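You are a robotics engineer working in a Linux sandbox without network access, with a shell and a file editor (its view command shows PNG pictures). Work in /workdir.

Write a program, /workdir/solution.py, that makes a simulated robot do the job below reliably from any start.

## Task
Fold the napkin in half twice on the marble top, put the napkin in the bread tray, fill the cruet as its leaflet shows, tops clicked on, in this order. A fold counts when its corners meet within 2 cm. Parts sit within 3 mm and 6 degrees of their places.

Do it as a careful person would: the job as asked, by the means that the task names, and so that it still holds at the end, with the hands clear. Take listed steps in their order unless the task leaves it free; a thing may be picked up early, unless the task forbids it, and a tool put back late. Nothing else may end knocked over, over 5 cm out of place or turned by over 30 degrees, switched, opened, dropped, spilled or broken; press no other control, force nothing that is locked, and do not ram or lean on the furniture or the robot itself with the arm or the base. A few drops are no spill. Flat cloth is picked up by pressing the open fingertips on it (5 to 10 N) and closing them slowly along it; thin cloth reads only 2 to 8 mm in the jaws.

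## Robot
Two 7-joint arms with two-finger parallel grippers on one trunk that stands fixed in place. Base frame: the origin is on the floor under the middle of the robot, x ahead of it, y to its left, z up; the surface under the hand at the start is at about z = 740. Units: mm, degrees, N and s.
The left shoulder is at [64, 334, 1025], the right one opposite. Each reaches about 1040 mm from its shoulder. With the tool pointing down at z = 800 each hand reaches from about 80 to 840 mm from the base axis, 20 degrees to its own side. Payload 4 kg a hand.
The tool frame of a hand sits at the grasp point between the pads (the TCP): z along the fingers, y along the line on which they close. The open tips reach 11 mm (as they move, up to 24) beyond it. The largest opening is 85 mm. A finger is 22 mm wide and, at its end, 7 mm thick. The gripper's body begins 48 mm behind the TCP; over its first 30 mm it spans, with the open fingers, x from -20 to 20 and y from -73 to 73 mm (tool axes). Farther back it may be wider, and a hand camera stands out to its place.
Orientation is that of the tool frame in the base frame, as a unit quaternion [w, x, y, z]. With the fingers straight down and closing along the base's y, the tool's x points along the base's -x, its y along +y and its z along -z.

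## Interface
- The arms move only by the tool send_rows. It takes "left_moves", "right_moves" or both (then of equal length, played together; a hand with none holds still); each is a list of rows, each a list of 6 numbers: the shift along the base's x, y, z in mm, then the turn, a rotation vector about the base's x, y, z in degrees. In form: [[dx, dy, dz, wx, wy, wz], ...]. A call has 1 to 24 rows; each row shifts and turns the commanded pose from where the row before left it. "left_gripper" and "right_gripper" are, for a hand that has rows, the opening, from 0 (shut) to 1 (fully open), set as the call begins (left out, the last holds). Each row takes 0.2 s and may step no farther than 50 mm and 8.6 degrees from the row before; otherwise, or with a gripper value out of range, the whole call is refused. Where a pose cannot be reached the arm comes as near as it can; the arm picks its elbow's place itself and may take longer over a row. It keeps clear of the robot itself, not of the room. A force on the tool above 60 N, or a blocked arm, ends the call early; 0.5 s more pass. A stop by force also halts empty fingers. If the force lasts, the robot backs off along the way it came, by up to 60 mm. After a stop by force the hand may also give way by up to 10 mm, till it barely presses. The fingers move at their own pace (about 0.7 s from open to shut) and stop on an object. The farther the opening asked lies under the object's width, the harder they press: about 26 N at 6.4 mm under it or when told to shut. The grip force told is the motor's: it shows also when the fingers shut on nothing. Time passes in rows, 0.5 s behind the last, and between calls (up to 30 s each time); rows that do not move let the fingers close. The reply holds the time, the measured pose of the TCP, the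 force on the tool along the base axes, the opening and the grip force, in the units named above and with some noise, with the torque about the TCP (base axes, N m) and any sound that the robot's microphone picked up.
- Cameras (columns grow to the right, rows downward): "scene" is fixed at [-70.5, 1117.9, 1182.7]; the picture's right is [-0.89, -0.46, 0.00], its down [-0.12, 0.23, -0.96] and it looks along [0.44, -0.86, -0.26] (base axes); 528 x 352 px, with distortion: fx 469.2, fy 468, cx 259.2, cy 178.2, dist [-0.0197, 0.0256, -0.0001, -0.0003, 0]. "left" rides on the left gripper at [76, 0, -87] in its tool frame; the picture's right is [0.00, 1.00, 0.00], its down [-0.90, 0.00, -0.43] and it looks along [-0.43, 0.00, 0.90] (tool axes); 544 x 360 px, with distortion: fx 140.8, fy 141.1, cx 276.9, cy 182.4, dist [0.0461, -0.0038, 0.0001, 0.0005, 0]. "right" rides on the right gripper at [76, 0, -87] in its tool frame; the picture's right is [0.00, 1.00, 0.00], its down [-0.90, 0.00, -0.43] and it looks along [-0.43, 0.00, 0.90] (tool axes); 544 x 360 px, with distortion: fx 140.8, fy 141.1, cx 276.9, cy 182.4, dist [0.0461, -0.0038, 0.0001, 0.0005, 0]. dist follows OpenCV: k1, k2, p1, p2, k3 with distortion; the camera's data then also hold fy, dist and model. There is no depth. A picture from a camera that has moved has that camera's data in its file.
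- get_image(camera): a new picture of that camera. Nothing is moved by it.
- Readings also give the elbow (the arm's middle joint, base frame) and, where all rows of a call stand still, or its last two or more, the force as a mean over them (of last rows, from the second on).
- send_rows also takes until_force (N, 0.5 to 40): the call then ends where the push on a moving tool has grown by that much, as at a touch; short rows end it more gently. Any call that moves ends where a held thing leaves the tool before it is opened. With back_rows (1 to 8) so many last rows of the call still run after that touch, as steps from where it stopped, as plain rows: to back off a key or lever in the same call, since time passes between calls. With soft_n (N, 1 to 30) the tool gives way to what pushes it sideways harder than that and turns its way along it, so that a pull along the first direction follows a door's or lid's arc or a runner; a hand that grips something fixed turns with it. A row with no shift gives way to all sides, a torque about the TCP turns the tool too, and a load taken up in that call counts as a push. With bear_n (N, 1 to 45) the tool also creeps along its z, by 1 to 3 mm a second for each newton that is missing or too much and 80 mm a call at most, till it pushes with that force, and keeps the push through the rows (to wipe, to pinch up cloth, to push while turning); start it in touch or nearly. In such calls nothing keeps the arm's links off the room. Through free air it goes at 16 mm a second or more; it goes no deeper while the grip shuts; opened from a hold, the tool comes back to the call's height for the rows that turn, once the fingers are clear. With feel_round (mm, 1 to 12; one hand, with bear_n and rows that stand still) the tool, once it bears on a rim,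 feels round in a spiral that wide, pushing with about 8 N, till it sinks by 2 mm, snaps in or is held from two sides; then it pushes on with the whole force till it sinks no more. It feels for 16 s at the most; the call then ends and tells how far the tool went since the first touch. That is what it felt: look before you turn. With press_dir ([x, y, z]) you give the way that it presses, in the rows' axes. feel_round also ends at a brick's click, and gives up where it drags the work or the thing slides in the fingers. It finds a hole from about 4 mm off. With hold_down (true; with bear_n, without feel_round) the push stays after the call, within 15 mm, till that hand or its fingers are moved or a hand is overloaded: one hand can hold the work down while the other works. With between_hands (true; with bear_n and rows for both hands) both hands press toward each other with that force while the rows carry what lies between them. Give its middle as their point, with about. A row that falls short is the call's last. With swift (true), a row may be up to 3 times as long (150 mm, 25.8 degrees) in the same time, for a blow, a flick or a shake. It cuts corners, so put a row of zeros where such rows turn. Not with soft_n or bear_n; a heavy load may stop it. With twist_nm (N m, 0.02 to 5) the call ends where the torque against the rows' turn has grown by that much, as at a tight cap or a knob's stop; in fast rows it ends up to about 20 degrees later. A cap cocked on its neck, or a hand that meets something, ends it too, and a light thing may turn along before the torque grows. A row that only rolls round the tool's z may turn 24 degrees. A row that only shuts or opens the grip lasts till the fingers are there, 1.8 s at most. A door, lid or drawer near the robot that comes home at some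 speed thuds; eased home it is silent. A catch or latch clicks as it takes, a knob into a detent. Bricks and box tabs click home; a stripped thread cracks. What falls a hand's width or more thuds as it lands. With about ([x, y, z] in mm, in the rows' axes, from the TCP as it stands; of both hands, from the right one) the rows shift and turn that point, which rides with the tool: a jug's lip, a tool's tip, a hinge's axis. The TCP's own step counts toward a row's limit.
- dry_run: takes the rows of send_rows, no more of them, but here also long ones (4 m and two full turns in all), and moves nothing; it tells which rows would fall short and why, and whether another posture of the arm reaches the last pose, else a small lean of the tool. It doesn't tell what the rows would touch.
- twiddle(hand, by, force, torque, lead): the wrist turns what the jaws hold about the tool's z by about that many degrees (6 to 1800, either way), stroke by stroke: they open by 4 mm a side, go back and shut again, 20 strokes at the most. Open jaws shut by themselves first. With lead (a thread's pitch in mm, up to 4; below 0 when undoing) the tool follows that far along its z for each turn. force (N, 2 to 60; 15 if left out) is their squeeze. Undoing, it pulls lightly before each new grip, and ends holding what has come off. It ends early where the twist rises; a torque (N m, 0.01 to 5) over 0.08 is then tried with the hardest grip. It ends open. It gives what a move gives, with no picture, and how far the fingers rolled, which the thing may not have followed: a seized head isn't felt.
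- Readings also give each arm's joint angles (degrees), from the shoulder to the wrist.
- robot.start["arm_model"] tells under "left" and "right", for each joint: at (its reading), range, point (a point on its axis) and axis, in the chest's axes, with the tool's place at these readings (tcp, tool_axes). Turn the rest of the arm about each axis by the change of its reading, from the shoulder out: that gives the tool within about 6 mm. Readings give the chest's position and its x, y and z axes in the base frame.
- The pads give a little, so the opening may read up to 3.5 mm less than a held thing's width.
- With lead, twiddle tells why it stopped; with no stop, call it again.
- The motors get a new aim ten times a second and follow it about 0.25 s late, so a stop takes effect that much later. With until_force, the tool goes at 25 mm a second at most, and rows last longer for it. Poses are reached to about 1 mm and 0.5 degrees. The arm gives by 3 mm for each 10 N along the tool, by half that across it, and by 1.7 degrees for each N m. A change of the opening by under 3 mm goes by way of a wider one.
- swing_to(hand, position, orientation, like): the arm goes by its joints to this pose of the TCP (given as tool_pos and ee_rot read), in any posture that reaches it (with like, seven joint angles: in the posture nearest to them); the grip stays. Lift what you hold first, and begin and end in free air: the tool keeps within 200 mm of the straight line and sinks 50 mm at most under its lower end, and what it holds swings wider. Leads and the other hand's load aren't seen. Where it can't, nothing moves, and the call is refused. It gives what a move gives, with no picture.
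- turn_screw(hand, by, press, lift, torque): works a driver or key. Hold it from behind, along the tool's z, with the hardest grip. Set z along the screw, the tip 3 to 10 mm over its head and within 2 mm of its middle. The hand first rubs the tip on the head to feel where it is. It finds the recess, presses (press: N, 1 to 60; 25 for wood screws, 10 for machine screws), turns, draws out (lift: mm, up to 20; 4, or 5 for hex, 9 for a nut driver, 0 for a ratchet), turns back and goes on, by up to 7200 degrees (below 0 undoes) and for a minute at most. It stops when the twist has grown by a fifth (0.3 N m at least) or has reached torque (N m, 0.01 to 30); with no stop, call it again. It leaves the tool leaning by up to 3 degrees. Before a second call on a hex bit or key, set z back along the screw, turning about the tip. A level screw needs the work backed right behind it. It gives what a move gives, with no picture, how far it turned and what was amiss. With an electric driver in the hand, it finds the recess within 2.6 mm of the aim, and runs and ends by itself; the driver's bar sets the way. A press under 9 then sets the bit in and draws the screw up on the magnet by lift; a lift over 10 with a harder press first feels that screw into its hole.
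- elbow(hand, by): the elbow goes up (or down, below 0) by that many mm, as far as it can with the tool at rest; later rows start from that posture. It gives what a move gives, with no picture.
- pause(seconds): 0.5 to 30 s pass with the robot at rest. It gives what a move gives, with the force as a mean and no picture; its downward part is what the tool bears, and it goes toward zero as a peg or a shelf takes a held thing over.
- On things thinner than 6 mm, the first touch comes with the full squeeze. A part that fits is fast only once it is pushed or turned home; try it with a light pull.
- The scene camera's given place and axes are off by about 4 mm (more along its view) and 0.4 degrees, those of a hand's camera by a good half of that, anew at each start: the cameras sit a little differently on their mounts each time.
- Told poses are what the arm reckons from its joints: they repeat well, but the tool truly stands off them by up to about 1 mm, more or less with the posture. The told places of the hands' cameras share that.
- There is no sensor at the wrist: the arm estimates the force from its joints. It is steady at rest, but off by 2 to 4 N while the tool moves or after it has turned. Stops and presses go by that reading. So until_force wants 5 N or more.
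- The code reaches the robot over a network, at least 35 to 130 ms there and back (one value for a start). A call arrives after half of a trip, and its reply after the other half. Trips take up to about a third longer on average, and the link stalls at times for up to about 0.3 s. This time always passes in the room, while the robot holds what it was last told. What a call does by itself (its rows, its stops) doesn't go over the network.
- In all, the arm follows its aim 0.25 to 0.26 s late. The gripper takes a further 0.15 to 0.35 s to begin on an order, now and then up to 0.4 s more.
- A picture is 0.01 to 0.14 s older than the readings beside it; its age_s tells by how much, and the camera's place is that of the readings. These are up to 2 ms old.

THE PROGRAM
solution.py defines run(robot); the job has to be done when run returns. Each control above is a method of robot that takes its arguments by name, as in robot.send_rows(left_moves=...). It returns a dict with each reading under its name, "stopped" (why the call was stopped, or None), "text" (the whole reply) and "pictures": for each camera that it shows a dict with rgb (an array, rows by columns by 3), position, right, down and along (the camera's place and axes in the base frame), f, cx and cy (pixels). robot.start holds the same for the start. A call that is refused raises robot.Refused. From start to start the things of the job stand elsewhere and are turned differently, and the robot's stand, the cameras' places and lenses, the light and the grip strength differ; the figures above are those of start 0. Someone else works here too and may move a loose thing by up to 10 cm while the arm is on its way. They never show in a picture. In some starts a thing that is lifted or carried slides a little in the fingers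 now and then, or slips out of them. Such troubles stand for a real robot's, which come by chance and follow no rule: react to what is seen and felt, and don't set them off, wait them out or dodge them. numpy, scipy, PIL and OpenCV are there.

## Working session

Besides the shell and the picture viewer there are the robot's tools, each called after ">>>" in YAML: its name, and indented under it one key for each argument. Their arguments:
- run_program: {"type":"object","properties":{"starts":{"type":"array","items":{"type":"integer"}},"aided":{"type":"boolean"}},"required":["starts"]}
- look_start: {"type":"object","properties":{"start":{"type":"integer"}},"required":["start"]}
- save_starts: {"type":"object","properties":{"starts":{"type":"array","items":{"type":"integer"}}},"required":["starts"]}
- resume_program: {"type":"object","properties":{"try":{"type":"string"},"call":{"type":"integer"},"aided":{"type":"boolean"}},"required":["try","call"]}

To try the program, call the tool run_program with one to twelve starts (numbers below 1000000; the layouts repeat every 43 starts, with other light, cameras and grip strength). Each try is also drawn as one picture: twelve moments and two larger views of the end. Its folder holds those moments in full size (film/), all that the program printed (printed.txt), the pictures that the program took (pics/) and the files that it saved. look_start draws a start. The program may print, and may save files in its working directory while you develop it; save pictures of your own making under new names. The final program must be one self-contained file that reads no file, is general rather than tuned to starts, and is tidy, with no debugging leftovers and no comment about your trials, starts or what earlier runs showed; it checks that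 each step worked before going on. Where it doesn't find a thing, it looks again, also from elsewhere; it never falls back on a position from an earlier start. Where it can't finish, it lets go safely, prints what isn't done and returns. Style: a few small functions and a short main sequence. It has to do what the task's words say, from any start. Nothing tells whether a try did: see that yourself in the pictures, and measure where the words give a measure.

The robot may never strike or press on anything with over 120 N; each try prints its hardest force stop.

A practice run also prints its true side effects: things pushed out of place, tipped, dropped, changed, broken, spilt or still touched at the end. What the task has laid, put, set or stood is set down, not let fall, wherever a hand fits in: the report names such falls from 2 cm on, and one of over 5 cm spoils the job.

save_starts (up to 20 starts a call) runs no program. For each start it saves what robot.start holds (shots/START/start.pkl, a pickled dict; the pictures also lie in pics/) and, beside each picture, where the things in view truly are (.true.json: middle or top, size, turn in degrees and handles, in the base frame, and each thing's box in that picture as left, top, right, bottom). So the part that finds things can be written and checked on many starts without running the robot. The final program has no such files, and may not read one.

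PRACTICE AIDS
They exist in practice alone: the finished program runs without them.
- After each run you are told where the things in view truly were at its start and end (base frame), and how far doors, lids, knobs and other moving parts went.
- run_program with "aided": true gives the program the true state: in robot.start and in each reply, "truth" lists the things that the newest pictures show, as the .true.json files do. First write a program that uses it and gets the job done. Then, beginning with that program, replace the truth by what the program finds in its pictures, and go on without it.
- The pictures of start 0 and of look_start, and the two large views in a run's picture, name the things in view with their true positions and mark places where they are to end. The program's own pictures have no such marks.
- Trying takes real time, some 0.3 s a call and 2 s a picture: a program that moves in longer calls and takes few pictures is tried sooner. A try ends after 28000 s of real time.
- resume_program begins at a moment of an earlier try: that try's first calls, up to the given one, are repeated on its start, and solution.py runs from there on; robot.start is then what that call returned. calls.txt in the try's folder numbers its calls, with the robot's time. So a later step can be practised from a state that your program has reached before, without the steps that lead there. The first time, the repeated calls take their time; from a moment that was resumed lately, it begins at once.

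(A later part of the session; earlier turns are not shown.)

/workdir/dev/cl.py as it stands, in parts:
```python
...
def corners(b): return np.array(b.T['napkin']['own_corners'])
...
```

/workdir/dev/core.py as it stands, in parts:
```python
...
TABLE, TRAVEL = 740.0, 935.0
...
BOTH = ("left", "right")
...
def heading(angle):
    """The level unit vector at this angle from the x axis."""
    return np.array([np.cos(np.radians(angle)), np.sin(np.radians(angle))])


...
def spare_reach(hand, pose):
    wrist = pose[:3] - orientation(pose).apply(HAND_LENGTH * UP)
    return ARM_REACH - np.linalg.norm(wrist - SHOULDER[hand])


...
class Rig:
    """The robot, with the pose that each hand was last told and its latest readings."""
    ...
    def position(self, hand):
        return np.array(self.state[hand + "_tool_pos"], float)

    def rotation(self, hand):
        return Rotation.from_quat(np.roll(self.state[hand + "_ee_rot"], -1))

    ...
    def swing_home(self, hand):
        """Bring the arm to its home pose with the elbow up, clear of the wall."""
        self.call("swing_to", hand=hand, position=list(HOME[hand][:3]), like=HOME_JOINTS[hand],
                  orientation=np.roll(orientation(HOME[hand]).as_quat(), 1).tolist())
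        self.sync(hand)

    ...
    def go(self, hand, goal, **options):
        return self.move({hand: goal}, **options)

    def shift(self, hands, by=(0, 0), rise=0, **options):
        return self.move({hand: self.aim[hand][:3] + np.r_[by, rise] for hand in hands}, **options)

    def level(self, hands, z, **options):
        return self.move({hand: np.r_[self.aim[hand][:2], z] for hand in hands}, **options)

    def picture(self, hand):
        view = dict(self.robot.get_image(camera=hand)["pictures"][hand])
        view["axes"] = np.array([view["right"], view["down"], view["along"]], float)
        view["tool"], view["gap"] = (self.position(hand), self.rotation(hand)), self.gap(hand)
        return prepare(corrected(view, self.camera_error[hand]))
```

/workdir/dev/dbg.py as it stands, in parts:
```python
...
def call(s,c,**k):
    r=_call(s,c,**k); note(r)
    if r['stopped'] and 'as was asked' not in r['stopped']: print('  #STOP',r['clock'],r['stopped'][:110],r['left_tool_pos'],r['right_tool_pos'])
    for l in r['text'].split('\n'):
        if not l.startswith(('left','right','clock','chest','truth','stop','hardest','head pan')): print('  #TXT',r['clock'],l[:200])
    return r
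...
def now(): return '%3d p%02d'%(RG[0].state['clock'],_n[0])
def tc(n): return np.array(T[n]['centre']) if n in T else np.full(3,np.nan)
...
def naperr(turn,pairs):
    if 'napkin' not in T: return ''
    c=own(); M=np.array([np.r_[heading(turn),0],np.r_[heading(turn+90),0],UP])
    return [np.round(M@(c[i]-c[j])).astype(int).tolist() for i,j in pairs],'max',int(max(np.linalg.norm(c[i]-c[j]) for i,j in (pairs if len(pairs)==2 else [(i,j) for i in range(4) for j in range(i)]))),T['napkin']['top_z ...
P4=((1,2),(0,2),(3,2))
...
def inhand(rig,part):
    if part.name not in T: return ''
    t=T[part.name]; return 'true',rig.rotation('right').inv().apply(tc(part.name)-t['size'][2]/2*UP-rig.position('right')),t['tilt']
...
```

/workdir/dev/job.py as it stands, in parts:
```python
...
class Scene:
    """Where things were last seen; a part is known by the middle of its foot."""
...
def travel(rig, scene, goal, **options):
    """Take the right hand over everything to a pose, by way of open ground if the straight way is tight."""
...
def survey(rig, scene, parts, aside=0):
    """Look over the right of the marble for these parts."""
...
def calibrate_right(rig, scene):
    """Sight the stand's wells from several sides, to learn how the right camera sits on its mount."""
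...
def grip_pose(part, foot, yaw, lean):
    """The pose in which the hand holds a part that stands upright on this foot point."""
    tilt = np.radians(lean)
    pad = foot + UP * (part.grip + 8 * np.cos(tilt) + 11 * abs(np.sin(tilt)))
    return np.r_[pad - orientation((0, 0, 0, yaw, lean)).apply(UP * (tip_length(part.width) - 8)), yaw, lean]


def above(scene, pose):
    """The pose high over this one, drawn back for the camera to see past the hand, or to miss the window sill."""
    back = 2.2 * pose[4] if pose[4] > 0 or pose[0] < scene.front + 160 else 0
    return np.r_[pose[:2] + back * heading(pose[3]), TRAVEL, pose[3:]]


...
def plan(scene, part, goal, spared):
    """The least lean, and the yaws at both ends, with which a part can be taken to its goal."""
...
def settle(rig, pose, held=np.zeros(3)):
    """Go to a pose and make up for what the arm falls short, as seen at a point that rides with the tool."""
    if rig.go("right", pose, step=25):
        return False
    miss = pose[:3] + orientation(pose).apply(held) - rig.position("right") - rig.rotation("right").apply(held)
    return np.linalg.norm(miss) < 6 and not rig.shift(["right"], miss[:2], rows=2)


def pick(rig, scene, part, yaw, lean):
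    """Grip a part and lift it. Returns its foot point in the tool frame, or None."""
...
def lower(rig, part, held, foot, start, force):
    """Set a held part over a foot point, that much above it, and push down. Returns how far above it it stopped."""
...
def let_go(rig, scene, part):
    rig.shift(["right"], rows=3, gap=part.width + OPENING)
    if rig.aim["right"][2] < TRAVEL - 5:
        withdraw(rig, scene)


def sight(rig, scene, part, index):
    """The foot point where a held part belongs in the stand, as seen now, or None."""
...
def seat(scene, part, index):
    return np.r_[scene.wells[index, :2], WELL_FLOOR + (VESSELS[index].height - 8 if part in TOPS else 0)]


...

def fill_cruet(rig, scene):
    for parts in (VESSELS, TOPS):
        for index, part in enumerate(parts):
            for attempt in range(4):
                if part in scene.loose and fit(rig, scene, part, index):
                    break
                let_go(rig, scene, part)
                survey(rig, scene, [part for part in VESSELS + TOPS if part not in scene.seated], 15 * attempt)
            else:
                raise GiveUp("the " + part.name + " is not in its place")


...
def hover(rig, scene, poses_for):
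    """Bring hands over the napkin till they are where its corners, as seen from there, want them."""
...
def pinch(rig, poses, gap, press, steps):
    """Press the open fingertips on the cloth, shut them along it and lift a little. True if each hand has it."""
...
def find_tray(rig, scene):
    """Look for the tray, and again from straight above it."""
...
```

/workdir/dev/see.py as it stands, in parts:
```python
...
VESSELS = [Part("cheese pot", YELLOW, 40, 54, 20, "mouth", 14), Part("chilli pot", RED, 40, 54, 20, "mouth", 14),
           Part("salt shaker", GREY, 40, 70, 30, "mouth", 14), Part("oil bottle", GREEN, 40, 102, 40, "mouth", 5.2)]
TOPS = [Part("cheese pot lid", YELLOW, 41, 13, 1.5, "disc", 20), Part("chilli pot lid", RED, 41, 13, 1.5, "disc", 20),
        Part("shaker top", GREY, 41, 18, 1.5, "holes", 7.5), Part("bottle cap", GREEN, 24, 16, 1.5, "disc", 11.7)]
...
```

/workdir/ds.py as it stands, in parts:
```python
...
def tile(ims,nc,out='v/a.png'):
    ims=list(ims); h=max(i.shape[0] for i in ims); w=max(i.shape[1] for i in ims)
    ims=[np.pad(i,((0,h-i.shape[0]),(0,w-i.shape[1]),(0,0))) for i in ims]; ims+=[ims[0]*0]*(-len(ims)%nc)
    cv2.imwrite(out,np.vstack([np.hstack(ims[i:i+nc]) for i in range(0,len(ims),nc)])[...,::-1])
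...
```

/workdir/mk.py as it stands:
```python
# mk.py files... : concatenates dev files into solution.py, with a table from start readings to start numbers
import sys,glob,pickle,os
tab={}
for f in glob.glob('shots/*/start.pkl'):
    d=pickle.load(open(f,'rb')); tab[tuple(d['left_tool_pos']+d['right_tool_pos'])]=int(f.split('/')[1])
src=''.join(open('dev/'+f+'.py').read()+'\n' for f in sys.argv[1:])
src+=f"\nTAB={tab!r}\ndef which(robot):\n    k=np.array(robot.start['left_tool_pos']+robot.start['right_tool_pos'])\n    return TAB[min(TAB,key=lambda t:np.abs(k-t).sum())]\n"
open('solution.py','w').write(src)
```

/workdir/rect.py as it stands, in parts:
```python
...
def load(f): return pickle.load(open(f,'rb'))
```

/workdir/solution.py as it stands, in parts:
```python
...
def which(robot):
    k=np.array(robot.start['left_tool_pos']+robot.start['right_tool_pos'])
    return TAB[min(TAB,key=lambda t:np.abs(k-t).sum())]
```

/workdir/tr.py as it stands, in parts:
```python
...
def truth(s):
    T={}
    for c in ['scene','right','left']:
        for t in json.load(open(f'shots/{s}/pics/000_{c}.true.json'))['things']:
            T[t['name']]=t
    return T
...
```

```bash
cd /workdir && cat dev/dbg.py && cat ds.py tr.py && ls runs | tail -30 && nproc && free -g
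```

```text
# ---- dev hooks
import pickle,time,functools
np.set_printoptions(precision=1,suppress=True,linewidth=200)
T={}; _n=[0]; RG=[None]
_call,_pic,_init=Rig.call,Rig.picture,Rig.__init__
def note(r):
    for t in r.get('truth') or []: T[t['name']]=t
def call(s,c,**k):
    r=_call(s,c,**k); note(r)
    if r['stopped'] and 'as was asked' not in r['stopped']: print('  #STOP',r['clock'],r['stopped'][:110],r['left_tool_pos'],r['right_tool_pos'])
    for l in r['text'].split('\n'):
        if not l.startswith(('left','right','clock','chest','truth','stop','hardest','head pan')): print('  #TXT',r['clock'],l[:200])
    return r
def pic(s,h):
    v=_pic(s,h); _n[0]+=1
    pickle.dump(({k:x for k,x in v.items() if k not in('tone','free')},dict(T),h,s.state['clock']),open(f'p{_n[0]:03d}.pkl','wb'))
    return v
class _R:
    def __init__(s,r): s.r=r; s.start=r.start; s.Refused=r.Refused
    def __getattr__(s,n): return getattr(s.r,n)
    def get_image(s,**k): r=s.r.get_image(**k); note(r); return r
def init(s,robot): _init(s,_R(robot)); note(robot.start); RG[0]=s
Rig.call,Rig.picture,Rig.__init__=call,pic,init
def after(name):
    def deco(f):
        g=globals()[name]
        def w(*a,**k):
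            r=g(*a,**k)
            try: f(r,*a,**k)
            except Exception as e: print('  #dbg',name,repr(e))
            return r
        globals()[name]=w
    return deco
def now(): return '%3d p%02d'%(RG[0].state['clock'],_n[0])
def tc(n): return np.array(T[n]['centre']) if n in T else np.full(3,np.nan)
def own(): return np.array(T['napkin']['own_corners'])
def naperr(turn,pairs):
    if 'napkin' not in T: return ''
    c=own(); M=np.array([np.r_[heading(turn),0],np.r_[heading(turn+90),0],UP])
    return [np.round(M@(c[i]-c[j])).astype(int).tolist() for i,j in pairs],'max',int(max(np.linalg.norm(c[i]-c[j]) for i,j in (pairs if len(pairs)==2 else [(i,j) for i in range(4) for j in range(i)]))),T['napkin']['top_z'],T['napkin']['lies_open']
P4=((1,2),(0,2),(3,2))
@after('calibrate')
def _(r,views,sightings,known=None): print(now(),'cal',np.round(r,2).tolist(),'nan',int(np.isnan(sightings).sum()/3))
@after('survey')
def _(r,rig,scene,parts,aside=0): print(now(),'survey',[('%.1f'%distance(scene.loose[p],tc(p.name)) if p in scene.loose else p.name) for p in parts])
@after('overview')
def _(r,rig,scene,hand): print(now(),'overview',hand,'sides',distance(scene.napkin,np.roll(scene.napkin,-1,0)),'turn %.1f'%scene.napkin_turn)
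@after('pinch')
def _(r,rig,poses,*a): print(now(),'pinch',r,[rig.gap(h) for h in poses])
@after('fold')
def _(r,rig,scene,way,pull=0): print(now(),'FOLD pull',pull,*naperr(scene.napkin_turn,((0,3),(1,2)) if way.turn==0 else P4))
@after('put_in_tray')
def _(r,rig,scene): print(now(),'TRAY',rig.aim['left'][3:],*naperr(rig.aim['left'][3]+45,P4),'off',tc('napkin')[:2]-tc('bread tray')[:2])
@after('find_tray')
def _(r,rig,scene): print(now(),'tray',r[0]-tc('bread tray')[:2],(r[1]-T['tray']['yaw']+45)%90-45 if T else '')
@after('plan')
def _(r,scene,part,goal,spared): print(now(),'plan',part.name,r,'room %.0f %.0f'%(best_yaw(scene,part,scene.loose[part],r[0],spared)[0],best_yaw(scene,part,goal,r[0],spared)[0]))
@after('pinpoint')
def _(r,view,part,foot,reach=8):
    if reach<10: print('     pin',part.name,'%.2f'%match([view],part,foot,reach,.4)[1].max(),None if r is None else (r[:2]-foot[:2],(r-tc(part.name))[:2] if part.name in T else ''))
@after('pick')
def _(r,rig,scene,part,yaw,lean): print(now(),'pick',r,rig.gap('right'),inhand(rig,part))
def inhand(rig,part):
    if part.name not in T: return ''
    t=T[part.name]; return 'true',rig.rotation('right').inv().apply(tc(part.name)-t['size'][2]/2*UP-rig.position('right')),t['tilt']
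@after('lower')
def _(r,rig,part,held,foot,start,force): print(now(),'lower %.1f'%r,rig.state['right_contact_force'],inhand(rig,part))
@after('let_go')
def _(r,rig,scene,part):
    if part.name in T: t=T[part.name]; print(now(),'LEFT',part.name,t['centre'],t['foot_top_z'],t['tilt'])
import pickle,glob,numpy as np,cv2
exec(open('dev/core.py').read())
np.set_printoptions(precision=1,suppress=True,linewidth=200)
def loadrun(R):
    L=[pickle.load(open(f,'rb')) for f in sorted(glob.glob(R+'/p*.pkl'))]
    return [l[0] for l in L],L[-1][1]
def runs(pat): return sorted(glob.glob('runs/'+pat),key=lambda r:(r[:8],int(r.split('start')[1])))
def tile(ims,nc,out='v/a.png'):
    ims=list(ims); h=max(i.shape[0] for i in ims); w=max(i.shape[1] for i in ims)
    ims=[np.pad(i,((0,h-i.shape[0]),(0,w-i.shape[1]),(0,0))) for i in ims]; ims+=[ims[0]*0]*(-len(ims)%nc)
    cv2.imwrite(out,np.vstack([np.hstack(ims[i:i+nc]) for i in range(0,len(ims),nc)])[...,::-1])
NAMES=['cheese pot','chilli pot','salt shaker','oil bottle','cheese pot lid','chilli pot lid','shaker top','bottle cap']
def use(*fs):
    import sys
    g=sys._getframe(1).f_globals
    for f in fs: exec(compile(open('dev/'+f+'.py').read(),f+'.py','exec'),g)
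def show(im): return np.clip(255*(im/np.percentile(im,99.5))**0.8,0,255).astype(np.uint8)
import json,glob,pickle,numpy as np
def truth(s):
    T={}
    for c in ['scene','right','left']:
        for t in json.load(open(f'shots/{s}/pics/000_{c}.true.json'))['things']:
            T[t['name']]=t
    return T
def start(s): return pickle.load(open(f'shots/{s}/start.pkl','rb'))
017_start262
017_start305
017_start4
017_start47
017_start90
018_start133
018_start176
018_start219
018_start4
018_start47
018_start90
019_start4
020_start4
020_start90
021_start0
021_start1
021_start10
021_start15
021_start16
021_start19
021_start23
021_start25
021_start37
021_start38
021_start5
021_start8
022_start10
023_start23
023_start38
023_start4
2
               total        used        free      shared  buff/cache   available
Mem:               3           0           3           0           0           3
Swap:              0           0           0
```

```bash
cd /workdir && cat runs/023_start38/printed.txt | cut -c1-220; ls runs/023_start38 | head -80 | tr '\n' ' '
```

```text
 38 p06 cal [2.99, -1.03, -0.14, -0.24, -0.23, -0.29] nan 0
 51 p12 survey ['0.0', '1.0', '1.0', '1.4', '3.6', '2.2', '1.0', '1.0']
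 65 p14 overview right sides [294.8 278.6 294.8 293.2] turn 5.2
 71 p15 overview left sides [297.  279.6 295.7 294.5] turn 4.8
 71 p15 cal [-1.82, 2.15, 1.56, -0.07, -0.17, -0.31] nan 0
101 p17 pinch True [2.4, 2.0]
116 p19 FOLD pull 50 [[4, -1, 0], [1, 2, 1]] max 4 754.0 0.51
121 p21 overview left sides [148.3 293.3 147.  294.9] turn 5.7
141 p22 pinch True [2.7]
154 p23 FOLD pull 0 [[0, 2, 1], [-1, -9, 1], [-2, -9, 7]] max 12 756.0 0.26
158 p24 overview left sides [153.6 148.7 145.  149.9] turn 8.7
162 p26 tray [3. 1.] 0.0
178 p27 pinch True [3.1]
193 p27 TRAY [-129.    0.] [[-6, 0, 1], [-16, -7, 2], [-24, -6, 6]] max 25 783.0 0.22 off [11. 16.]
196 p28 overview left sides [134.  148.4 155.3 139. ] turn 2.9
198 p28 plan cheese pot (0, -162, -120) room 20 16
     pin cheese pot 0.62 (array([0.4, 0. ]), array([0.4, 0. ]))
     pin cheese pot 0.68 (array([0.8, 0.1]), array([1.2, 0.1]))
212 p30 pick [ 1.1 -0.  41.8] 39.1 ('true', array([ 0.8,  0.5, 42.3]), 0)
     pin well 0.58 (array([-1.5, -0.3]), '')
221 p31 lower 0.4 [0.7, 1.8, 0.6] ('true', array([-0.2,  0.1, 42.2]), 0)
225 p31 LEFT cheese pot [628.0, -389.0, 773.0] [746.0, 800.0] 0
225 p31 plan chilli pot (0, -92, -128) room 15 16
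     pin chilli pot 0.59 (array([-1.1, -0.8]), array([-0.1, -0.8]))
     pin chilli pot 0.60 (array([1.1, 1.2]), array([1. , 0.4]))
238 p33 pick [-1.   0.  41.5] 39.4 ('true', array([-1.4, -0.2, 41.7]), 0)
     pin well 0.64 (array([-0.9, -0. ]), '')
246 p34 lower 0.5 [-0.7, 1.8, 0.3] ('true', array([-1.7,  0.4, 42. ]), 0)
250 p34 LEFT chilli pot [635.0, -322.0, 773.0] [746.0, 800.0] 0
250 p34 plan salt shaker (0, -150, -180) room 34 22
     pin salt shaker 0.42 (array([0.9, 0.8]), array([ 0.9, -0.2]))
     pin salt shaker 0.76 (array([0.6, 0.2]), array([1.5, 0.1]))
264 p36 pick [ 0.4 -0.  51.6] 39.4 ('true', array([-0.6, -0.1, 52.2]), 0)
     pin well 0.56 (array([-1.1, -2.3]), '')
272 p37 lower 0.9 [0.2, 0.8, 1.1] ('true', array([-0.1,  0.4, 52.5]), 0)
276 p37 LEFT salt shaker [694.0, -397.0, 781.0] [746.0, 816.0] 0
276 p37 plan oil bottle (0, -149, -134) room 66 14
     pin oil bottle 0.79 (array([0.6, 1.1]), array([1.6, 0.1]))
     pin oil bottle 0.30 (array([ 0.3, -0.1]), array([ 1.9, -0. ]))
289 p39 pick [ 0.8 -0.  61.9] 39.1 ('true', array([-1.5,  0.3, 61.9]), 0)
     pin well 0.65 (array([-0.3, -0.9]), '')
298 p40 lower 0.4 [-2.2, 0.8, 4.8] ('true', array([-1.8,  0.1, 62.3]), 0)
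303 p40 LEFT oil bottle [701.0, -331.0, 797.0] [746.0, 848.0] 0
303 p40 plan cheese pot lid (-28, -92, -50) room 9 15
     pin cheese pot lid 0.52 (array([-2.7, -2.3]), array([ 0.3, -0.3]))
     pin cheese pot lid 0.31 (array([0. , 1.4]), array([0.3, 1.1]))
316 p42 pick [ 7.7 -0.  26.7] 40.8 ('true', array([ 7.2,  0. , 27.6]), 0)
     pin cheese pot 0.58 (array([ 0.2, -1.4]), array([ 0.4, -0.1]))
  #TXT 325.0 heard: snap
325 p43 lower 0.0 [-4.0, 0.8, 15.5] ('true', array([ 6.6,  0.2, 27.4]), 1)
329 p43 LEFT cheese pot lid [630.0, -389.0, 799.0] [792.0, 806.0] 0
329 p43 plan chilli pot lid (0, -152, -143) room 123 16
     pin chilli pot lid 0.58 (array([-1. ,  1.4]), array([-0. , -0.6]))
     pin chilli pot lid 0.57 (array([0.2, 0.4]), array([ 0.2, -0.2]))
343 p45 pick [ 0.8  0.  24.2] 40.8 ('true', array([-0.1, -0.4, 23.9]), 0)
     pin chilli pot 0.71 (array([ 0.3, -1. ]), array([1.1, 0.3]))
  #TXT 351.8 heard: snap
351 p46 lower -0.3 [-1.6, -0.2, 13.7] ('true', array([-0.5, -0.1, 23.9]), 0)
356 p46 LEFT chilli pot lid [636.0, -323.0, 799.0] [792.0, 806.0] 0
356 p46 plan shaker top (0, -151, -140) room 27 16
     pin shaker top 0.64 (array([-1. , -0.2]), array([ 0. , -0.2]))
     pin shaker top 0.74 (array([1.1, 0.2]), array([ 1.1, -0. ]))
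368 p48 pick [ 0.3  0.  23.6] 40.5 ('true', array([-0.9,  0. , 23.4]), 0)
     pin salt shaker 0.70 (array([0.1, 0.1]), array([0.3, 0.6]))
  #TXT 376.9 heard: snap
376 p49 lower -0.5 [-2.2, 1.6, 14.0] ('true', array([-0.9,  0. , 23.1]), 0)
381 p49 LEFT shaker top [694.0, -397.0, 817.0] [808.0, 826.0] 0
381 p49 plan bottle cap (0, -150, -144) room 34 21
     pin bottle cap 0.43 (array([-1.4, -1. ]), array([-0.4, -1. ]))
     pin bottle cap 0.37 (array([1.2, 1. ]), array([0.8, 0.1]))
393 p51 pick [ 0.  0. 25.] 24.5 ('true', array([-1. , -0. , 24.4]), 0)
     pin oil bottle 0.97 (array([ 0.5, -1.4]), array([0.5, 0.2]))
403 p52 lower 0.4 [-2.1, 2.0, 14.4] ('true', array([-0.5,  0.2, 23.9]), 22)
407 p52 LEFT bottle cap [703.0, -330.0, 851.0] [839.0, 864.0] 16
calls.txt film film.png p001.pkl p002.pkl p003.pkl p004.pkl p005.pkl p006.pkl p007.pkl p008.pkl p009.pkl p010.pkl p011.pkl p012.pkl p013.pkl p014.pkl p015.pkl p016.pkl p017.pkl p018.pkl p019.pkl p020.pkl p021.pkl p022.pkl p023.pkl p024.pkl p025.pkl p026.pkl p027.pkl p028.pkl p029.pkl p030.pkl p031.pkl p032.pkl p033.pkl p034.pkl p035.pkl p036.pkl p037.pkl p038.pkl p039.pkl p040.pkl p041.pkl p042.pkl p043.pkl p044.pkl p045.pkl p046.pkl p047.pkl p048.pkl p049.pkl p050.pkl p051.pkl p052.pkl pics printed.txt solution.py 
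```

```bash
cd /workdir && python3 -c "
from tr import *
T=truth(38)
for k,v in T.items(): print(k,{a:b for a,b in v.items() if a not in('name','box')})
"; cat runs/023_start38/calls.txt | cut -c1-150 | sed -n 1,130p
```

```text
napkin {'centre': [622.0, -30.0, 741.0], 'corners': [[461.0, 98.0, 741.0], [486.0, -183.0, 741.0], [783.0, -165.0, 741.0], [756.0, 132.0, 741.0]], 'top_z': 757.0, 'own_corners': [[461.0, 98.0, 741.0], [486.0, -183.0, 741.0], [783.0, -165.0, 741.0], [756.0, 132.0, 741.0]], 'lies_open': 1.0}
marble top {'top': [693.0, -65.0, 740.0], 'size': [920.0, 675.0], 'yaw': -90.0}
tray {'top': [661.0, 311.0, 745.0], 'size': [190.0, 190.0], 'yaw': -84.0}
cruet stand {'centre': [665.0, -358.0, 751.0], 'size': [132.0, 132.0, 22.0], 'yaw': -96.0, 'tilt': 0, 'foot_top_z': [740.0, 762.0]}
oil bottle {'centre': [480.0, -294.0, 791.0], 'size': [40.0, 40.0, 102.0], 'yaw': -98.0, 'tilt': 0, 'foot_top_z': [740.0, 842.0]}
salt shaker {'centre': [691.0, -232.0, 775.0], 'size': [40.0, 40.0, 70.0], 'yaw': 58.0, 'tilt': 0, 'foot_top_z': [740.0, 810.0]}
chilli pot {'centre': [666.0, -473.0, 767.0], 'size': [40.0, 40.0, 54.0], 'yaw': -83.0, 'tilt': 0, 'foot_top_z': [740.0, 794.0]}
cheese pot {'centre': [515.0, -393.0, 767.0], 'size': [40.0, 40.0, 54.0], 'yaw': 121.0, 'tilt': 0, 'foot_top_z': [740.0, 794.0]}
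bottle cap {'centre': [487.0, -450.0, 748.0], 'size': [24.0, 24.0, 17.0], 'yaw': 180.0, 'tilt': 0, 'foot_top_z': [740.0, 757.0]}
shaker top {'centre': [424.0, -406.0, 749.0], 'size': [41.0, 41.0, 18.0], 'yaw': 103.0, 'tilt': 0, 'foot_top_z': [740.0, 758.0]}
chilli pot lid {'centre': [400.0, -195.0, 747.0], 'size': [41.0, 41.0, 14.0], 'yaw': -128.0, 'tilt': 0, 'foot_top_z': [740.0, 754.0]}
cheese pot lid {'centre': [386.0, -506.0, 747.0], 'size': [41.0, 41.0, 14.0], 'yaw': 1.0, 'tilt': 0, 'foot_top_z': [740.0, 754.0]}
bread tray {'centre': [661.0, 311.0, 757.0], 'size': [200.0, 200.0, 35.0], 'yaw': -84.0, 'tilt': 0, 'foot_top_z': [740.0, 775.0]}
1 12.5 s swing_to
2 25.1 s swing_to
3 25.1 s get_image
4 25.2 s get_image
5 27.9 s send_rows
6 27.9 s get_image
7 33.3 s send_rows
8 34.3 s send_rows
9 34.3 s get_image
10 37.5 s send_rows
11 37.5 s get_image
12 38.7 s send_rows
13 38.8 s get_image
14 40.6 s send_rows
15 42.7 s send_rows
16 42.7 s get_image
17 44.2 s send_rows
18 44.3 s get_image
19 46.4 s send_rows
20 46.5 s get_image
21 48.2 s send_rows
22 48.3 s get_image
23 50.4 s send_rows
24 50.5 s get_image
25 51.8 s send_rows
26 51.9 s get_image
27 58.4 s send_rows
28 61.5 s send_rows
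29 64.2 s send_rows
30 64.3 s get_image
31 65.3 s send_rows
32 65.4 s get_image
33 68.2 s send_rows
34 71.0 s send_rows
35 71.0 s get_image
36 73.4 s send_rows
37 75.7 s send_rows
38 75.8 s get_image
39 75.8 s get_image
40 78.2 s send_rows
41 79.3 s send_rows
42 80.9 s send_rows
43 82.0 s send_rows
44 87.8 s send_rows
45 93.6 s send_rows
46 99.5 s send_rows
47 100.5 s send_rows
48 101.6 s send_rows
49 103.8 s send_rows
50 105.3 s send_rows
51 105.4 s get_image
52 105.5 s get_image
53 109.3 s send_rows
54 110.9 s send_rows
55 111.8 s send_rows
56 114.0 s send_rows
57 115.1 s send_rows
58 116.3 s send_rows
59 118.7 s send_rows
60 120.3 s send_rows
61 120.3 s get_image
62 121.1 s send_rows
63 121.2 s get_image
64 124.4 s send_rows
65 124.4 s get_image
66 126.0 s send_rows
67 127.1 s send_rows
68 128.6 s send_rows
69 129.8 s send_rows
70 131.3 s send_rows
71 132.7 s send_rows
72 138.6 s send_rows
73 139.6 s send_rows
74 141.2 s send_rows
75 143.4 s send_rows
76 143.4 s get_image
77 147.2 s send_rows
78 148.8 s send_rows
79 149.7 s send_rows
80 151.9 s send_rows
81 153.0 s send_rows
82 154.2 s send_rows
83 154.9 s send_rows
84 158.1 s send_rows
85 158.1 s get_image
86 160.3 s send_rows
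87 160.4 s get_image
88 162.2 s send_rows
89 162.2 s get_image
90 165.5 s send_rows
91 165.6 s get_image
92 166.6 s send_rows
93 167.8 s send_rows
94 169.3 s send_rows
95 170.5 s send_rows
96 171.6 s send_rows
97 173.0 s send_rows
98 174.7 s send_rows
99 176.5 s send_rows
100 177.4 s send_rows
101 178.6 s send_rows
102 180.3 s send_rows
103 184.5 s send_rows
104 186.0 s send_rows
105 189.7 s send_rows
106 190.9 s send_rows
107 192.6 s send_rows
108 193.8 s send_rows
109 196.3 s send_rows
110 196.3 s get_image
111 198.9 s send_rows
112 201.9 s send_rows
113 202.0 s get_image
114 203.4 s send_rows
115 204.3 s send_rows
116 204.4 s get_image
117 205.2 s send_rows
118 207.8 s send_rows
119 209.7 s send_rows
120 211.1 s send_rows
121 212.4 s send_rows
122 214.8 s send_rows
123 214.8 s get_image
124 215.8 s send_rows
125 217.1 s send_rows
126 218.1 s send_rows
127 221.9 s send_rows
128 223.1 s send_rows
129 224.4 s send_rows
130 225.8 s send_rows
```

```bash
cd /workdir && for r in $(ls runs | sort); do f=runs/$r; echo "$r $(stat -c %y $f/solution.py | cut -c12-19) $(stat -c %y $f/calls.txt | cut -c12-19) $(tail -1 $f/calls.txt) first:$(ls -tr $f/pics/* 2>/dev/null | head -1 | xargs -r stat -c %y | cut -c12-19)"; done | tail -75; ls dev
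```

```text
004_start0 20:12:18 00:00:00 20 16.2 s get_image first:00:00:00
005_start4 20:16:45 00:00:00 29 54.5 s get_image first:00:00:00
006_start4 20:20:16 00:00:00 25 34.8 s get_image first:00:00:00
008_start133 20:25:37 00:00:00 20 28.1 s get_image first:00:00:00
008_start4 20:25:31 00:00:00 20 33.3 s get_image first:00:00:00
008_start47 20:25:30 00:00:00 20 39.2 s get_image first:00:00:00
008_start90 20:25:32 00:00:00 20 40.4 s get_image first:00:00:00
009_start133 20:54:05 00:00:00 35 60.9 s get_image first:00:00:00
009_start4 20:54:06 00:00:00 35 62.5 s get_image first:00:00:00
009_start47 20:54:06 00:00:00 35 67.8 s get_image first:00:00:00
009_start90 20:54:05 00:00:00 35 65.8 s get_image first:00:00:00
010_start133 20:59:50 00:00:00 17 27.5 s get_image first:00:00:00
010_start176 20:59:19 00:00:00 17 39.3 s get_image first:00:00:00
010_start219 20:59:20 00:00:00 17 36.5 s get_image first:00:00:00
010_start262 20:59:19 00:00:00 17 41.7 s get_image first:00:00:00
010_start305 20:59:50 00:00:00 17 33.4 s get_image first:00:00:00
010_start4 20:59:20 00:00:00 19 33.5 s get_image first:00:00:00
010_start47 20:59:20 00:00:00 17 38.7 s get_image first:00:00:00
010_start90 20:59:20 00:00:00 17 40.0 s get_image first:00:00:00
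011_start133 21:49:46 00:00:00 22 34.5 s get_image first:00:00:00
011_start176 21:49:44 00:00:00 27 50.9 s get_image first:00:00:00
011_start219 21:49:45 00:00:00 22 43.2 s get_image first:00:00:00
011_start4 21:49:45 00:00:00 27 44.7 s get_image first:00:00:00
011_start47 21:49:45 00:00:00 22 45.3 s get_image first:00:00:00
011_start90 21:49:44 00:00:00 27 60.8 s get_image first:00:00:00
012_start133 21:57:13 00:00:00 54 105.2 s get_image first:00:00:00
012_start176 21:57:12 00:00:00 59 117.9 s get_image first:00:00:00
012_start219 21:57:12 00:00:00 54 111.1 s get_image first:00:00:00
012_start4 21:57:12 00:00:00 59 124.1 s get_image first:00:00:00
012_start47 21:57:11 00:00:00 54 119.7 s get_image first:00:00:00
012_start90 21:57:14 00:00:00 54 126.5 s get_image first:00:00:00
013_start133 22:14:19 00:00:00 60 108.5 s get_image first:00:00:00
014_start133 22:22:01 00:00:00 60 114.2 s get_image first:00:00:00
015_start133 22:26:02 00:00:00 60 109.7 s get_image first:00:00:00
016_start133 22:30:37 00:00:00 55 101.5 s get_image first:00:00:00
016_start176 22:30:39 00:00:00 55 119.1 s get_image first:00:00:00
016_start219 22:30:34 00:00:00 55 114.5 s get_image first:00:00:00
016_start262 22:31:28 00:00:00 55 128.8 s get_image first:00:00:00
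016_start305 22:30:34 00:00:00 55 117.9 s get_image first:00:00:00
016_start4 22:30:33 00:00:00 55 125.7 s get_image first:00:00:00
016_start47 22:31:24 00:00:00 55 115.0 s get_image first:00:00:00
016_start90 22:30:32 00:00:00 55 131.5 s get_image first:00:00:00
017_start133 23:01:19 00:00:00 54 110.8 s get_image first:00:00:00
017_start176 23:01:50 00:00:00 51 116.8 s get_image first:00:00:00
017_start219 23:01:19 00:00:00 54 121.2 s get_image first:00:00:00
017_start262 23:01:19 00:00:00 54 118.2 s get_image first:00:00:00
017_start305 23:01:20 00:00:00 54 117.2 s get_image first:00:00:00
017_start4 23:01:20 00:00:00 54 119.4 s get_image first:00:00:00
017_start47 23:01:51 00:00:00 54 123.5 s get_image first:00:00:00
017_start90 23:01:19 00:00:00 54 119.2 s get_image first:00:00:00
018_start133 23:12:33 00:00:00 52 110.9 s get_image first:00:00:00
018_start176 23:12:33 00:00:00 52 119.6 s get_image first:00:00:00
018_start219 23:12:33 00:00:00 51 122.0 s get_image first:00:00:00
018_start4 23:12:33 00:00:00 52 116.5 s get_image first:00:00:00
018_start47 23:12:32 00:00:00 52 119.6 s get_image first:00:00:00
018_start90 23:12:32 00:00:00 53 121.6 s get_image first:00:00:00
019_start4 23:26:45 00:00:00 40 59.0 s send_rows first:00:00:00
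020_start4 23:29:58 00:00:00 85 175.7 s get_image first:00:00:00
020_start90 23:29:56 00:00:00 85 188.1 s get_image first:00:00:00
021_start0 23:42:29 00:00:00 27 42.1 s get_image first:00:00:00
021_start1 23:41:40 00:00:00 27 42.5 s get_image first:00:00:00
021_start10 23:42:28 00:00:00 27 48.5 s get_image first:00:00:00
021_start15 23:41:39 00:00:00 27 49.1 s get_image first:00:00:00
021_start16 23:41:40 00:00:00 27 41.9 s get_image first:00:00:00
021_start19 23:41:40 00:00:00 27 49.5 s get_image first:00:00:00
021_start23 23:42:28 00:00:00 27 42.5 s get_image first:00:00:00
021_start25 23:41:40 00:00:00 27 45.1 s get_image first:00:00:00
021_start37 23:41:40 00:00:00 27 51.4 s get_image first:00:00:00
021_start38 23:42:27 00:00:00 27 49.0 s get_image first:00:00:00
021_start5 23:42:29 00:00:00 27 48.4 s get_image first:00:00:00
021_start8 23:42:28 00:00:00 27 48.8 s get_image first:00:00:00
022_start10 00:12:23 00:00:00 24 88.0 s send_rows first:00:00:00
023_start23 00:31:44 00:00:00 280 450.5 s send_rows first:00:00:00
023_start38 00:31:43 00:00:00 264 409.5 s send_rows first:00:00:00
023_start4 00:31:44 00:00:00 262 410.2 s send_rows first:00:00:00
base.py
cl.py
cl2.py
core.py
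dbg.py
e1.py
e10.py
e11.py
e12.py
e2.py
e3.py
e4.py
e5.py
e6.py
e7.py
e8.py
e9.py
job.py
see.py
see0.py
```

```bash
cd /workdir && cat > /tmp/a.py <<'E'
from ds import *
for n in (51,52):
    v,T,h,c=pickle.load(open(f'runs/023_start38/p{n:03d}.pkl','rb'))
    t=T['bottle cap']; print(c,t, v['tool'][1].inv().apply(np.array(t['centre'])-v['tool'][0]), T['oil bottle'])
ims=[cv2.resize(pickle.load(open(f'runs/023_start38/p{n:03d}.pkl','rb'))[0]['rgb'][120:300,187:367],None,fx=3,fy=3,interpolation=cv2.INTER_CUBIC) for n in (43,46,49,50,51,52)]
tile(ims,3)
E
python3 /tmp/a.py 2>&1 || PYTHONPATH=. python3 /tmp/a.py
```

```text
385.9 {'name': 'bottle cap', 'centre': [487.0, -450.0, 748.0], 'size': [24.0, 24.0, 17.0], 'yaw': 180.0, 'tilt': 0, 'foot_top_z': [740.0, 757.0]} [ 1.1 -0.9 43.7] {'name': 'oil bottle', 'centre': [702.0, -331.0, 797.0], 'size': [40.0, 40.0, 102.0], 'yaw': -78.0, 'tilt': 0, 'foot_top_z': [746.0, 848.0]}
396.4 {'name': 'bottle cap', 'centre': [702.0, -331.0, 920.0], 'size': [24.0, 24.0, 17.0], 'yaw': -174.0, 'tilt': 0, 'foot_top_z': [911.0, 928.0]} [-0.9  0.1 16.3] {'name': 'oil bottle', 'centre': [702.0, -331.0, 797.0], 'size': [40.0, 40.0, 102.0], 'yaw': -78.0, 'tilt': 0, 'foot_top_z': [746.0, 848.0]}
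```

View /workdir/v/a.png

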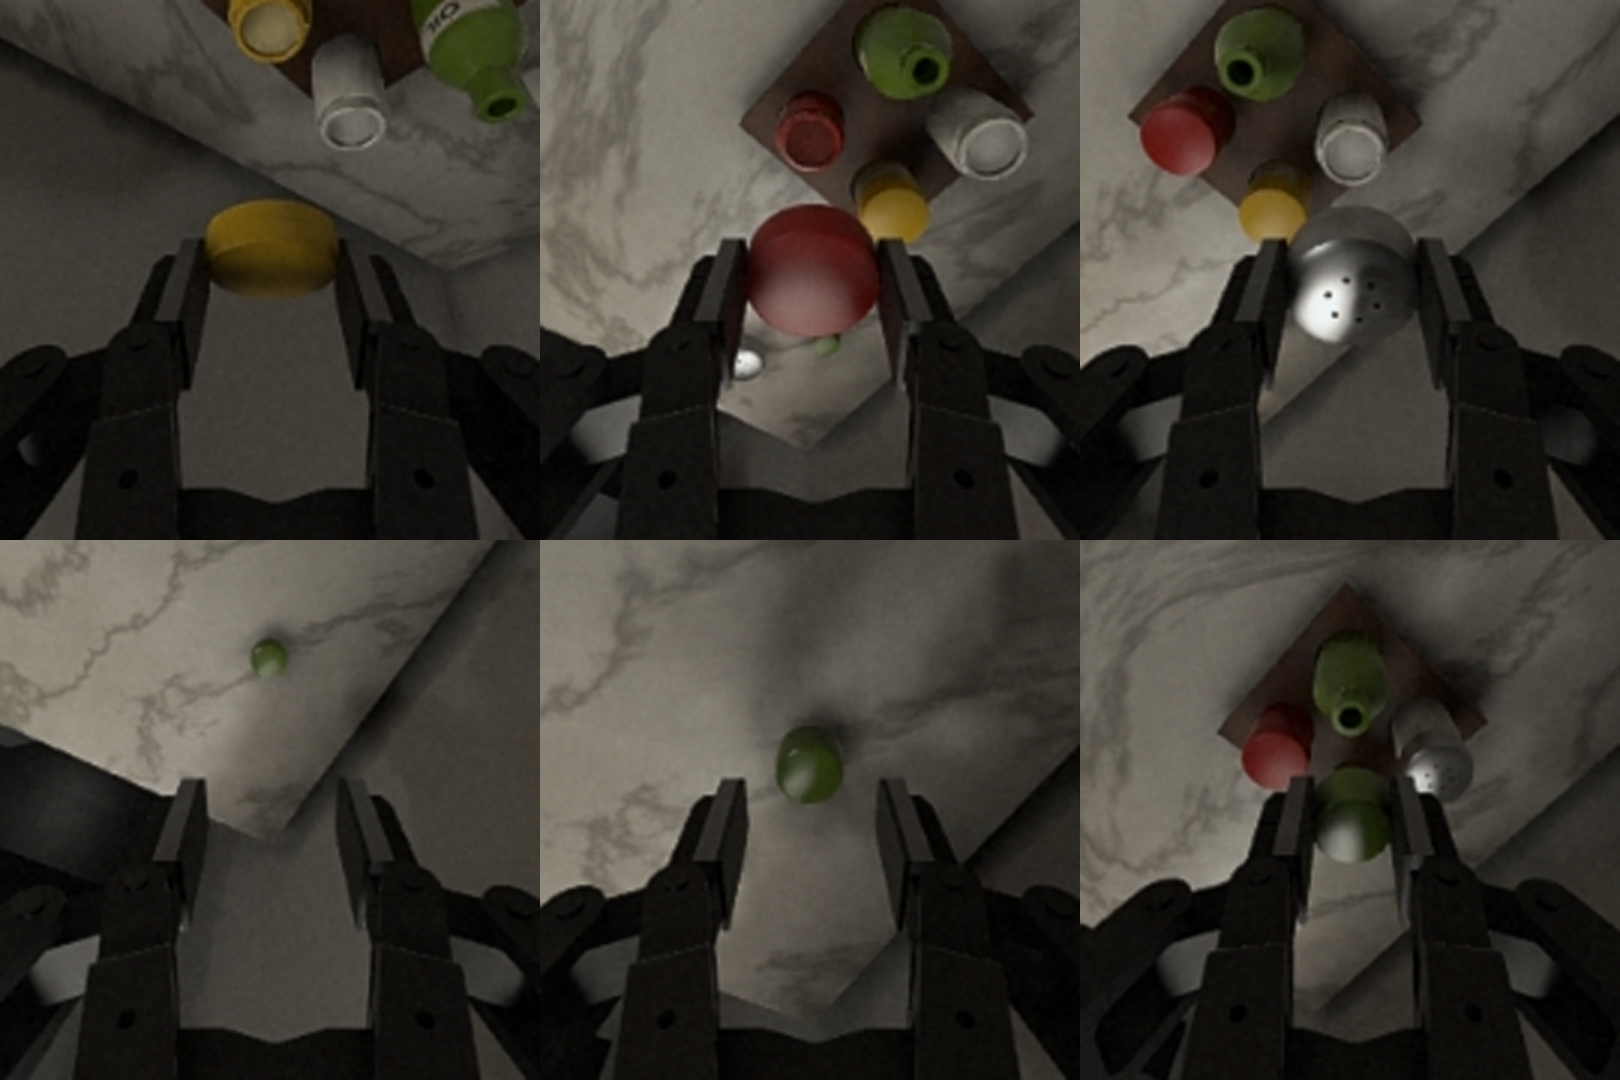

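```bash
cd /workdir && cat dev/e8.py | head -120; cat dev/e12.py | head -60
```

```text
def spread(b):
    c=corners(b); return int(max(np.linalg.norm(p-q) for p in c for q in c))
def run(robot):
    b=Bot(robot); L=['left']; s=which(robot); h='left'
    gap,inn,z,H,D={4:(64,18,736,80,150),47:(64,18,736,120,150),90:(64,18,736,240,230),133:(56,13,736,80,200),176:(76,24,736,100,150),219:(64,18,736,240,0)}[s]; print(gap,inn,z,H,D)
    fold1(b); u,v,a=fold2(b)
    K=np.array(b.T['napkin']['corners']); n=unit(v-u); e=K[np.argmax(K@n)]; yaw=a-45
    b.go('left',np.r_[e[:2],860],down(yaw)); p=(e-inn*n)[:2]
    b.go(h,np.r_[p,790],grip=gap/85); b.go(h,np.r_[p,760+tipz(gap)],n=2)
    for g in np.linspace(gap,0,5):
        b.go(h,np.r_[p,z+tipz(g)],n=3,grip=g/85)
    b.by(L,20*UP,n=3,grip=0); sh(b,L,'lifted'); b.by(L,(H-40)*UP,step=15); err(b,'up',u,P4)
    T=b.T['tray']; ta=(T['yaw']-a+45)%90-45-90; n=rv([0,0,ta]).apply(n); tc=np.array(T['top']); r=105-inn; R=down(yaw+ta)
    if D==0:
        b.go(h,np.r_[(tc-r*n)[:2],b.cmd[h][0][2]],R,step=20); b.go(h,np.r_[(tc-r*n)[:2],745+24+r+85],step=15)
        laydown(b,{h:tc+r*n+28*UP})
    else:
        b.go(h,np.r_[(tc-D*n)[:2],b.cmd[h][0][2]],R,step=12)
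        if H>200: b.go(h,np.r_[(tc-D*n)[:2],740+24+r+85],step=15)
        b.go(h,np.r_[(tc-100*n)[:2],830],step=12); err(b,'rim',u,P4); b.go(h,np.r_[(tc+(r-20)*n)[:2],800],step=12); b.go(h,tc+r*n+28*UP,R,step=10)
    err(b,'laid',u,P4)
    b.by(L,[0,0,0],n=3,grip=30/85); b.by(L,[0,0,60],n=3); b.go(h,tc+200*UP+40*n); b.pic('left'); err(b,'done',u,P4); print('SPREAD',spread(b))
def run(robot):
    r=Rig(robot); r.swing_home('left'); r.swing_home('right'); h='right'
    def s(t): print(t,r.state['clock'],np.array(r.state[h+'_joint angles']),r.state[h+'_elbow'],r.position(h)-r.aim[h][:3])
    s('home'); print([k for k in r.state])
    for p in [(500,-250,935,-90,0),(500,-250,935,-180,0),(500,-250,935,-270,0),(500,-250,935,-330,0),(500,-250,935,-30,0),(500,-250,935,-90,0),(300,-250,935,-90,0),(300,-400,935,-90,0),(700,-400,935,-90,0),(700,-100,935,-90,0),(400,-100,935,-180,0),(400,-380,935,-90,-20),(760,-300,935,-180,20),(500,-250,935,-90,0)]:
        r.go(h,p); s(p)
    r.call('elbow',hand=h,by=100); s('elbow')
    r.go(h,(330,-230,890,-90)); s('a');r.go(h,(630,-380,890,-180)); s('b'); r.go(h,(330,-200,890,-180)); s('c')
    r.call('elbow',hand=h,by=100); s('elbow')
    r.go(h,(900,-200,890,-180)); s('far');r.go(h,(600,-200,890,-180)); s('back')
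```

```bash
cd /workdir && ls shots | sort -n | tr '\n' ' ' && python3 - <<'E'
import re
s=open('dev/dbg.py').read()
s=s.replace("import pickle,time,functools\n","import pickle,time,functools,os,builtins\n_log=open('log.txt','w')\ndef print(*a,**k): builtins.print(*a,**k,file=_log,flush=True)\nprint(os.getcwd())\n")
open('dev/dbg.py','w').write(s)
E
cat > dev/x1.py <<'E'
# experiment: tops with feel_round / napkin stages
def nap(tag,rig):
    rig.call('get_image',camera='left') if False else None
    print('   ',now(),tag,*naperr(rig.aim['left'][3]+45,P4))
OFF={}
def fit(rig, scene, part, index):
    spared = (part, VESSELS[index])
    lean, yaw, goal_yaw = plan(scene, part, seat(scene, part, index), spared)
    held = pick(rig, scene, part, yaw, lean)
    if held is None: return False
    travel(rig, scene, above(scene, grip_pose(part, seat(scene, part, index), goal_yaw, lean)))
    foot = sight(rig, scene, part, index)
    if part in VESSELS:
        lower(rig, part, held, foot, 24, 8); let_go(rig, scene, part)
    else:
        if index==3: foot[2]-=4
        o=OFF[index]; off=np.r_[-o[0]*heading(goal_yaw)+o[1]*heading(goal_yaw+90),0]
        print('OFFSET',o)
        lower(rig, part, held, foot+off, 18, 6); print(rig.state['stopped'])
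        rig.shift(['right'],rows=2,bear_n=25,feel_round=4,press_dir=[0,0,-1])
        print(now(),'felt',rig.state['stopped'],'h',(rig.position("right") + rig.rotation("right").apply(held) - foot),rig.state['right_contact_force'],inhand(rig,part))
        let_go(rig, scene, part)
        p=np.r_[foot[:2],foot[2]+part.height+24+15,goal_yaw,0]
        rig.go('right',np.r_[p[:2],TRAVEL,p[3:]],gap=0); settle(rig,p)
        rig.shift(['right'],rise=-30,step=2,until_force=30)
        print(now(),'pressed',rig.state['stopped'],rig.position('right')[2]-24-foot[2],rig.state['right_contact_force'])
        rig.shift(['right'],rows=3); print(rig.position('right')[2]-24-foot[2],rig.state['right_contact_force'])
        rig.level(['right'],TRAVEL); rig.picture('right'); t=T[part.name]; print('END',t['centre'],t['foot_top_z'],t['tilt'],T[VESSELS[index].name]['centre'],T['cruet stand']['centre'])
    del scene.loose[part]; scene.seated[part] = foot
    return True
def put_in_tray(rig, scene):
    middle, turn = find_tray(rig, scene)
    inset = 18
    def pinches(corners):
        return {"left": np.r_[corners[1] - inset * heading(scene.napkin_turn + 135), TRAVEL, scene.napkin_turn - 45, 0]}
    pinch(rig, hover(rig, scene, pinches), 64, 736, 4); rig.picture('left'); nap('pinched',rig)
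    rig.shift(["left"], rise=80, step=15); rig.picture('left'); nap('up',rig)
    diagonal = (turn + 45) % 90 + 90 * (middle[0] < scene.napkin[:, 0].mean() + 30 and middle[0] < 620)
    diagonal += 90 * (diagonal < 20) - 90 * (diagonal > 165)
    print('diag',diagonal,'from',rig.aim['left'],'tray',middle)
    lean = 0
    for along, z in ((-150, rig.aim["left"][2]), (-100, 830), (85 - inset, 800), (105 - inset, 773)):
        pose = np.r_[middle + along * heading(diagonal), z, diagonal - 180, lean]
        while spare_reach("left", pose) < 5 and pose[4] < 25:
            pose[4] = lean = lean + 2
        rig.go("left", pose, step=12); rig.picture('left'); nap(str(along),rig)
    rig.shift(["left"], rows=3, gap=30)
    rig.shift(["left"], rise=60, rows=3); rig.picture('left'); nap('done',rig); print('off',tc('napkin')[:2]-tc('bread tray')[:2])
_run=run
def run(robot):
    s=which(robot); tops={2:[(0,0)]*4,7:[(2.5,0),(-2.5,0),(2.5,0),(2.5,0)],9:[(0,2.5),(2,2),(-2.5,0),(-2.5,0)],38:[(3.5,0),(0,0),(0,3),(0,0)],12:[(1.5,0),(-1.5,0),(0,0),(0,2.5)]}
    if s in tops:
        OFF.update(enumerate(tops[s]))
        rig = Rig(robot)
        for hand in BOTH: rig.swing_home(hand)
        scene = Scene(rig); calibrate_right(rig, scene); survey(rig, scene, VESSELS + TOPS); fill_cruet(rig, scene)
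    else:
        global fill_cruet_
        globals()['fill_cruet']=lambda *a:None
        _run(robot)
E
python3 mk.py core see job dbg x1
```

```text
0 1 2 3 4 5 6 7 8 9 10 11 12 13 14 15 16 17 18 19 20 21 22 23 24 25 26 27 28 29 30 31 32 33 34 35 36 37 38 39 40 41 42 43 44 45 47 86 87 90 133 176 219 262 305 348 
```

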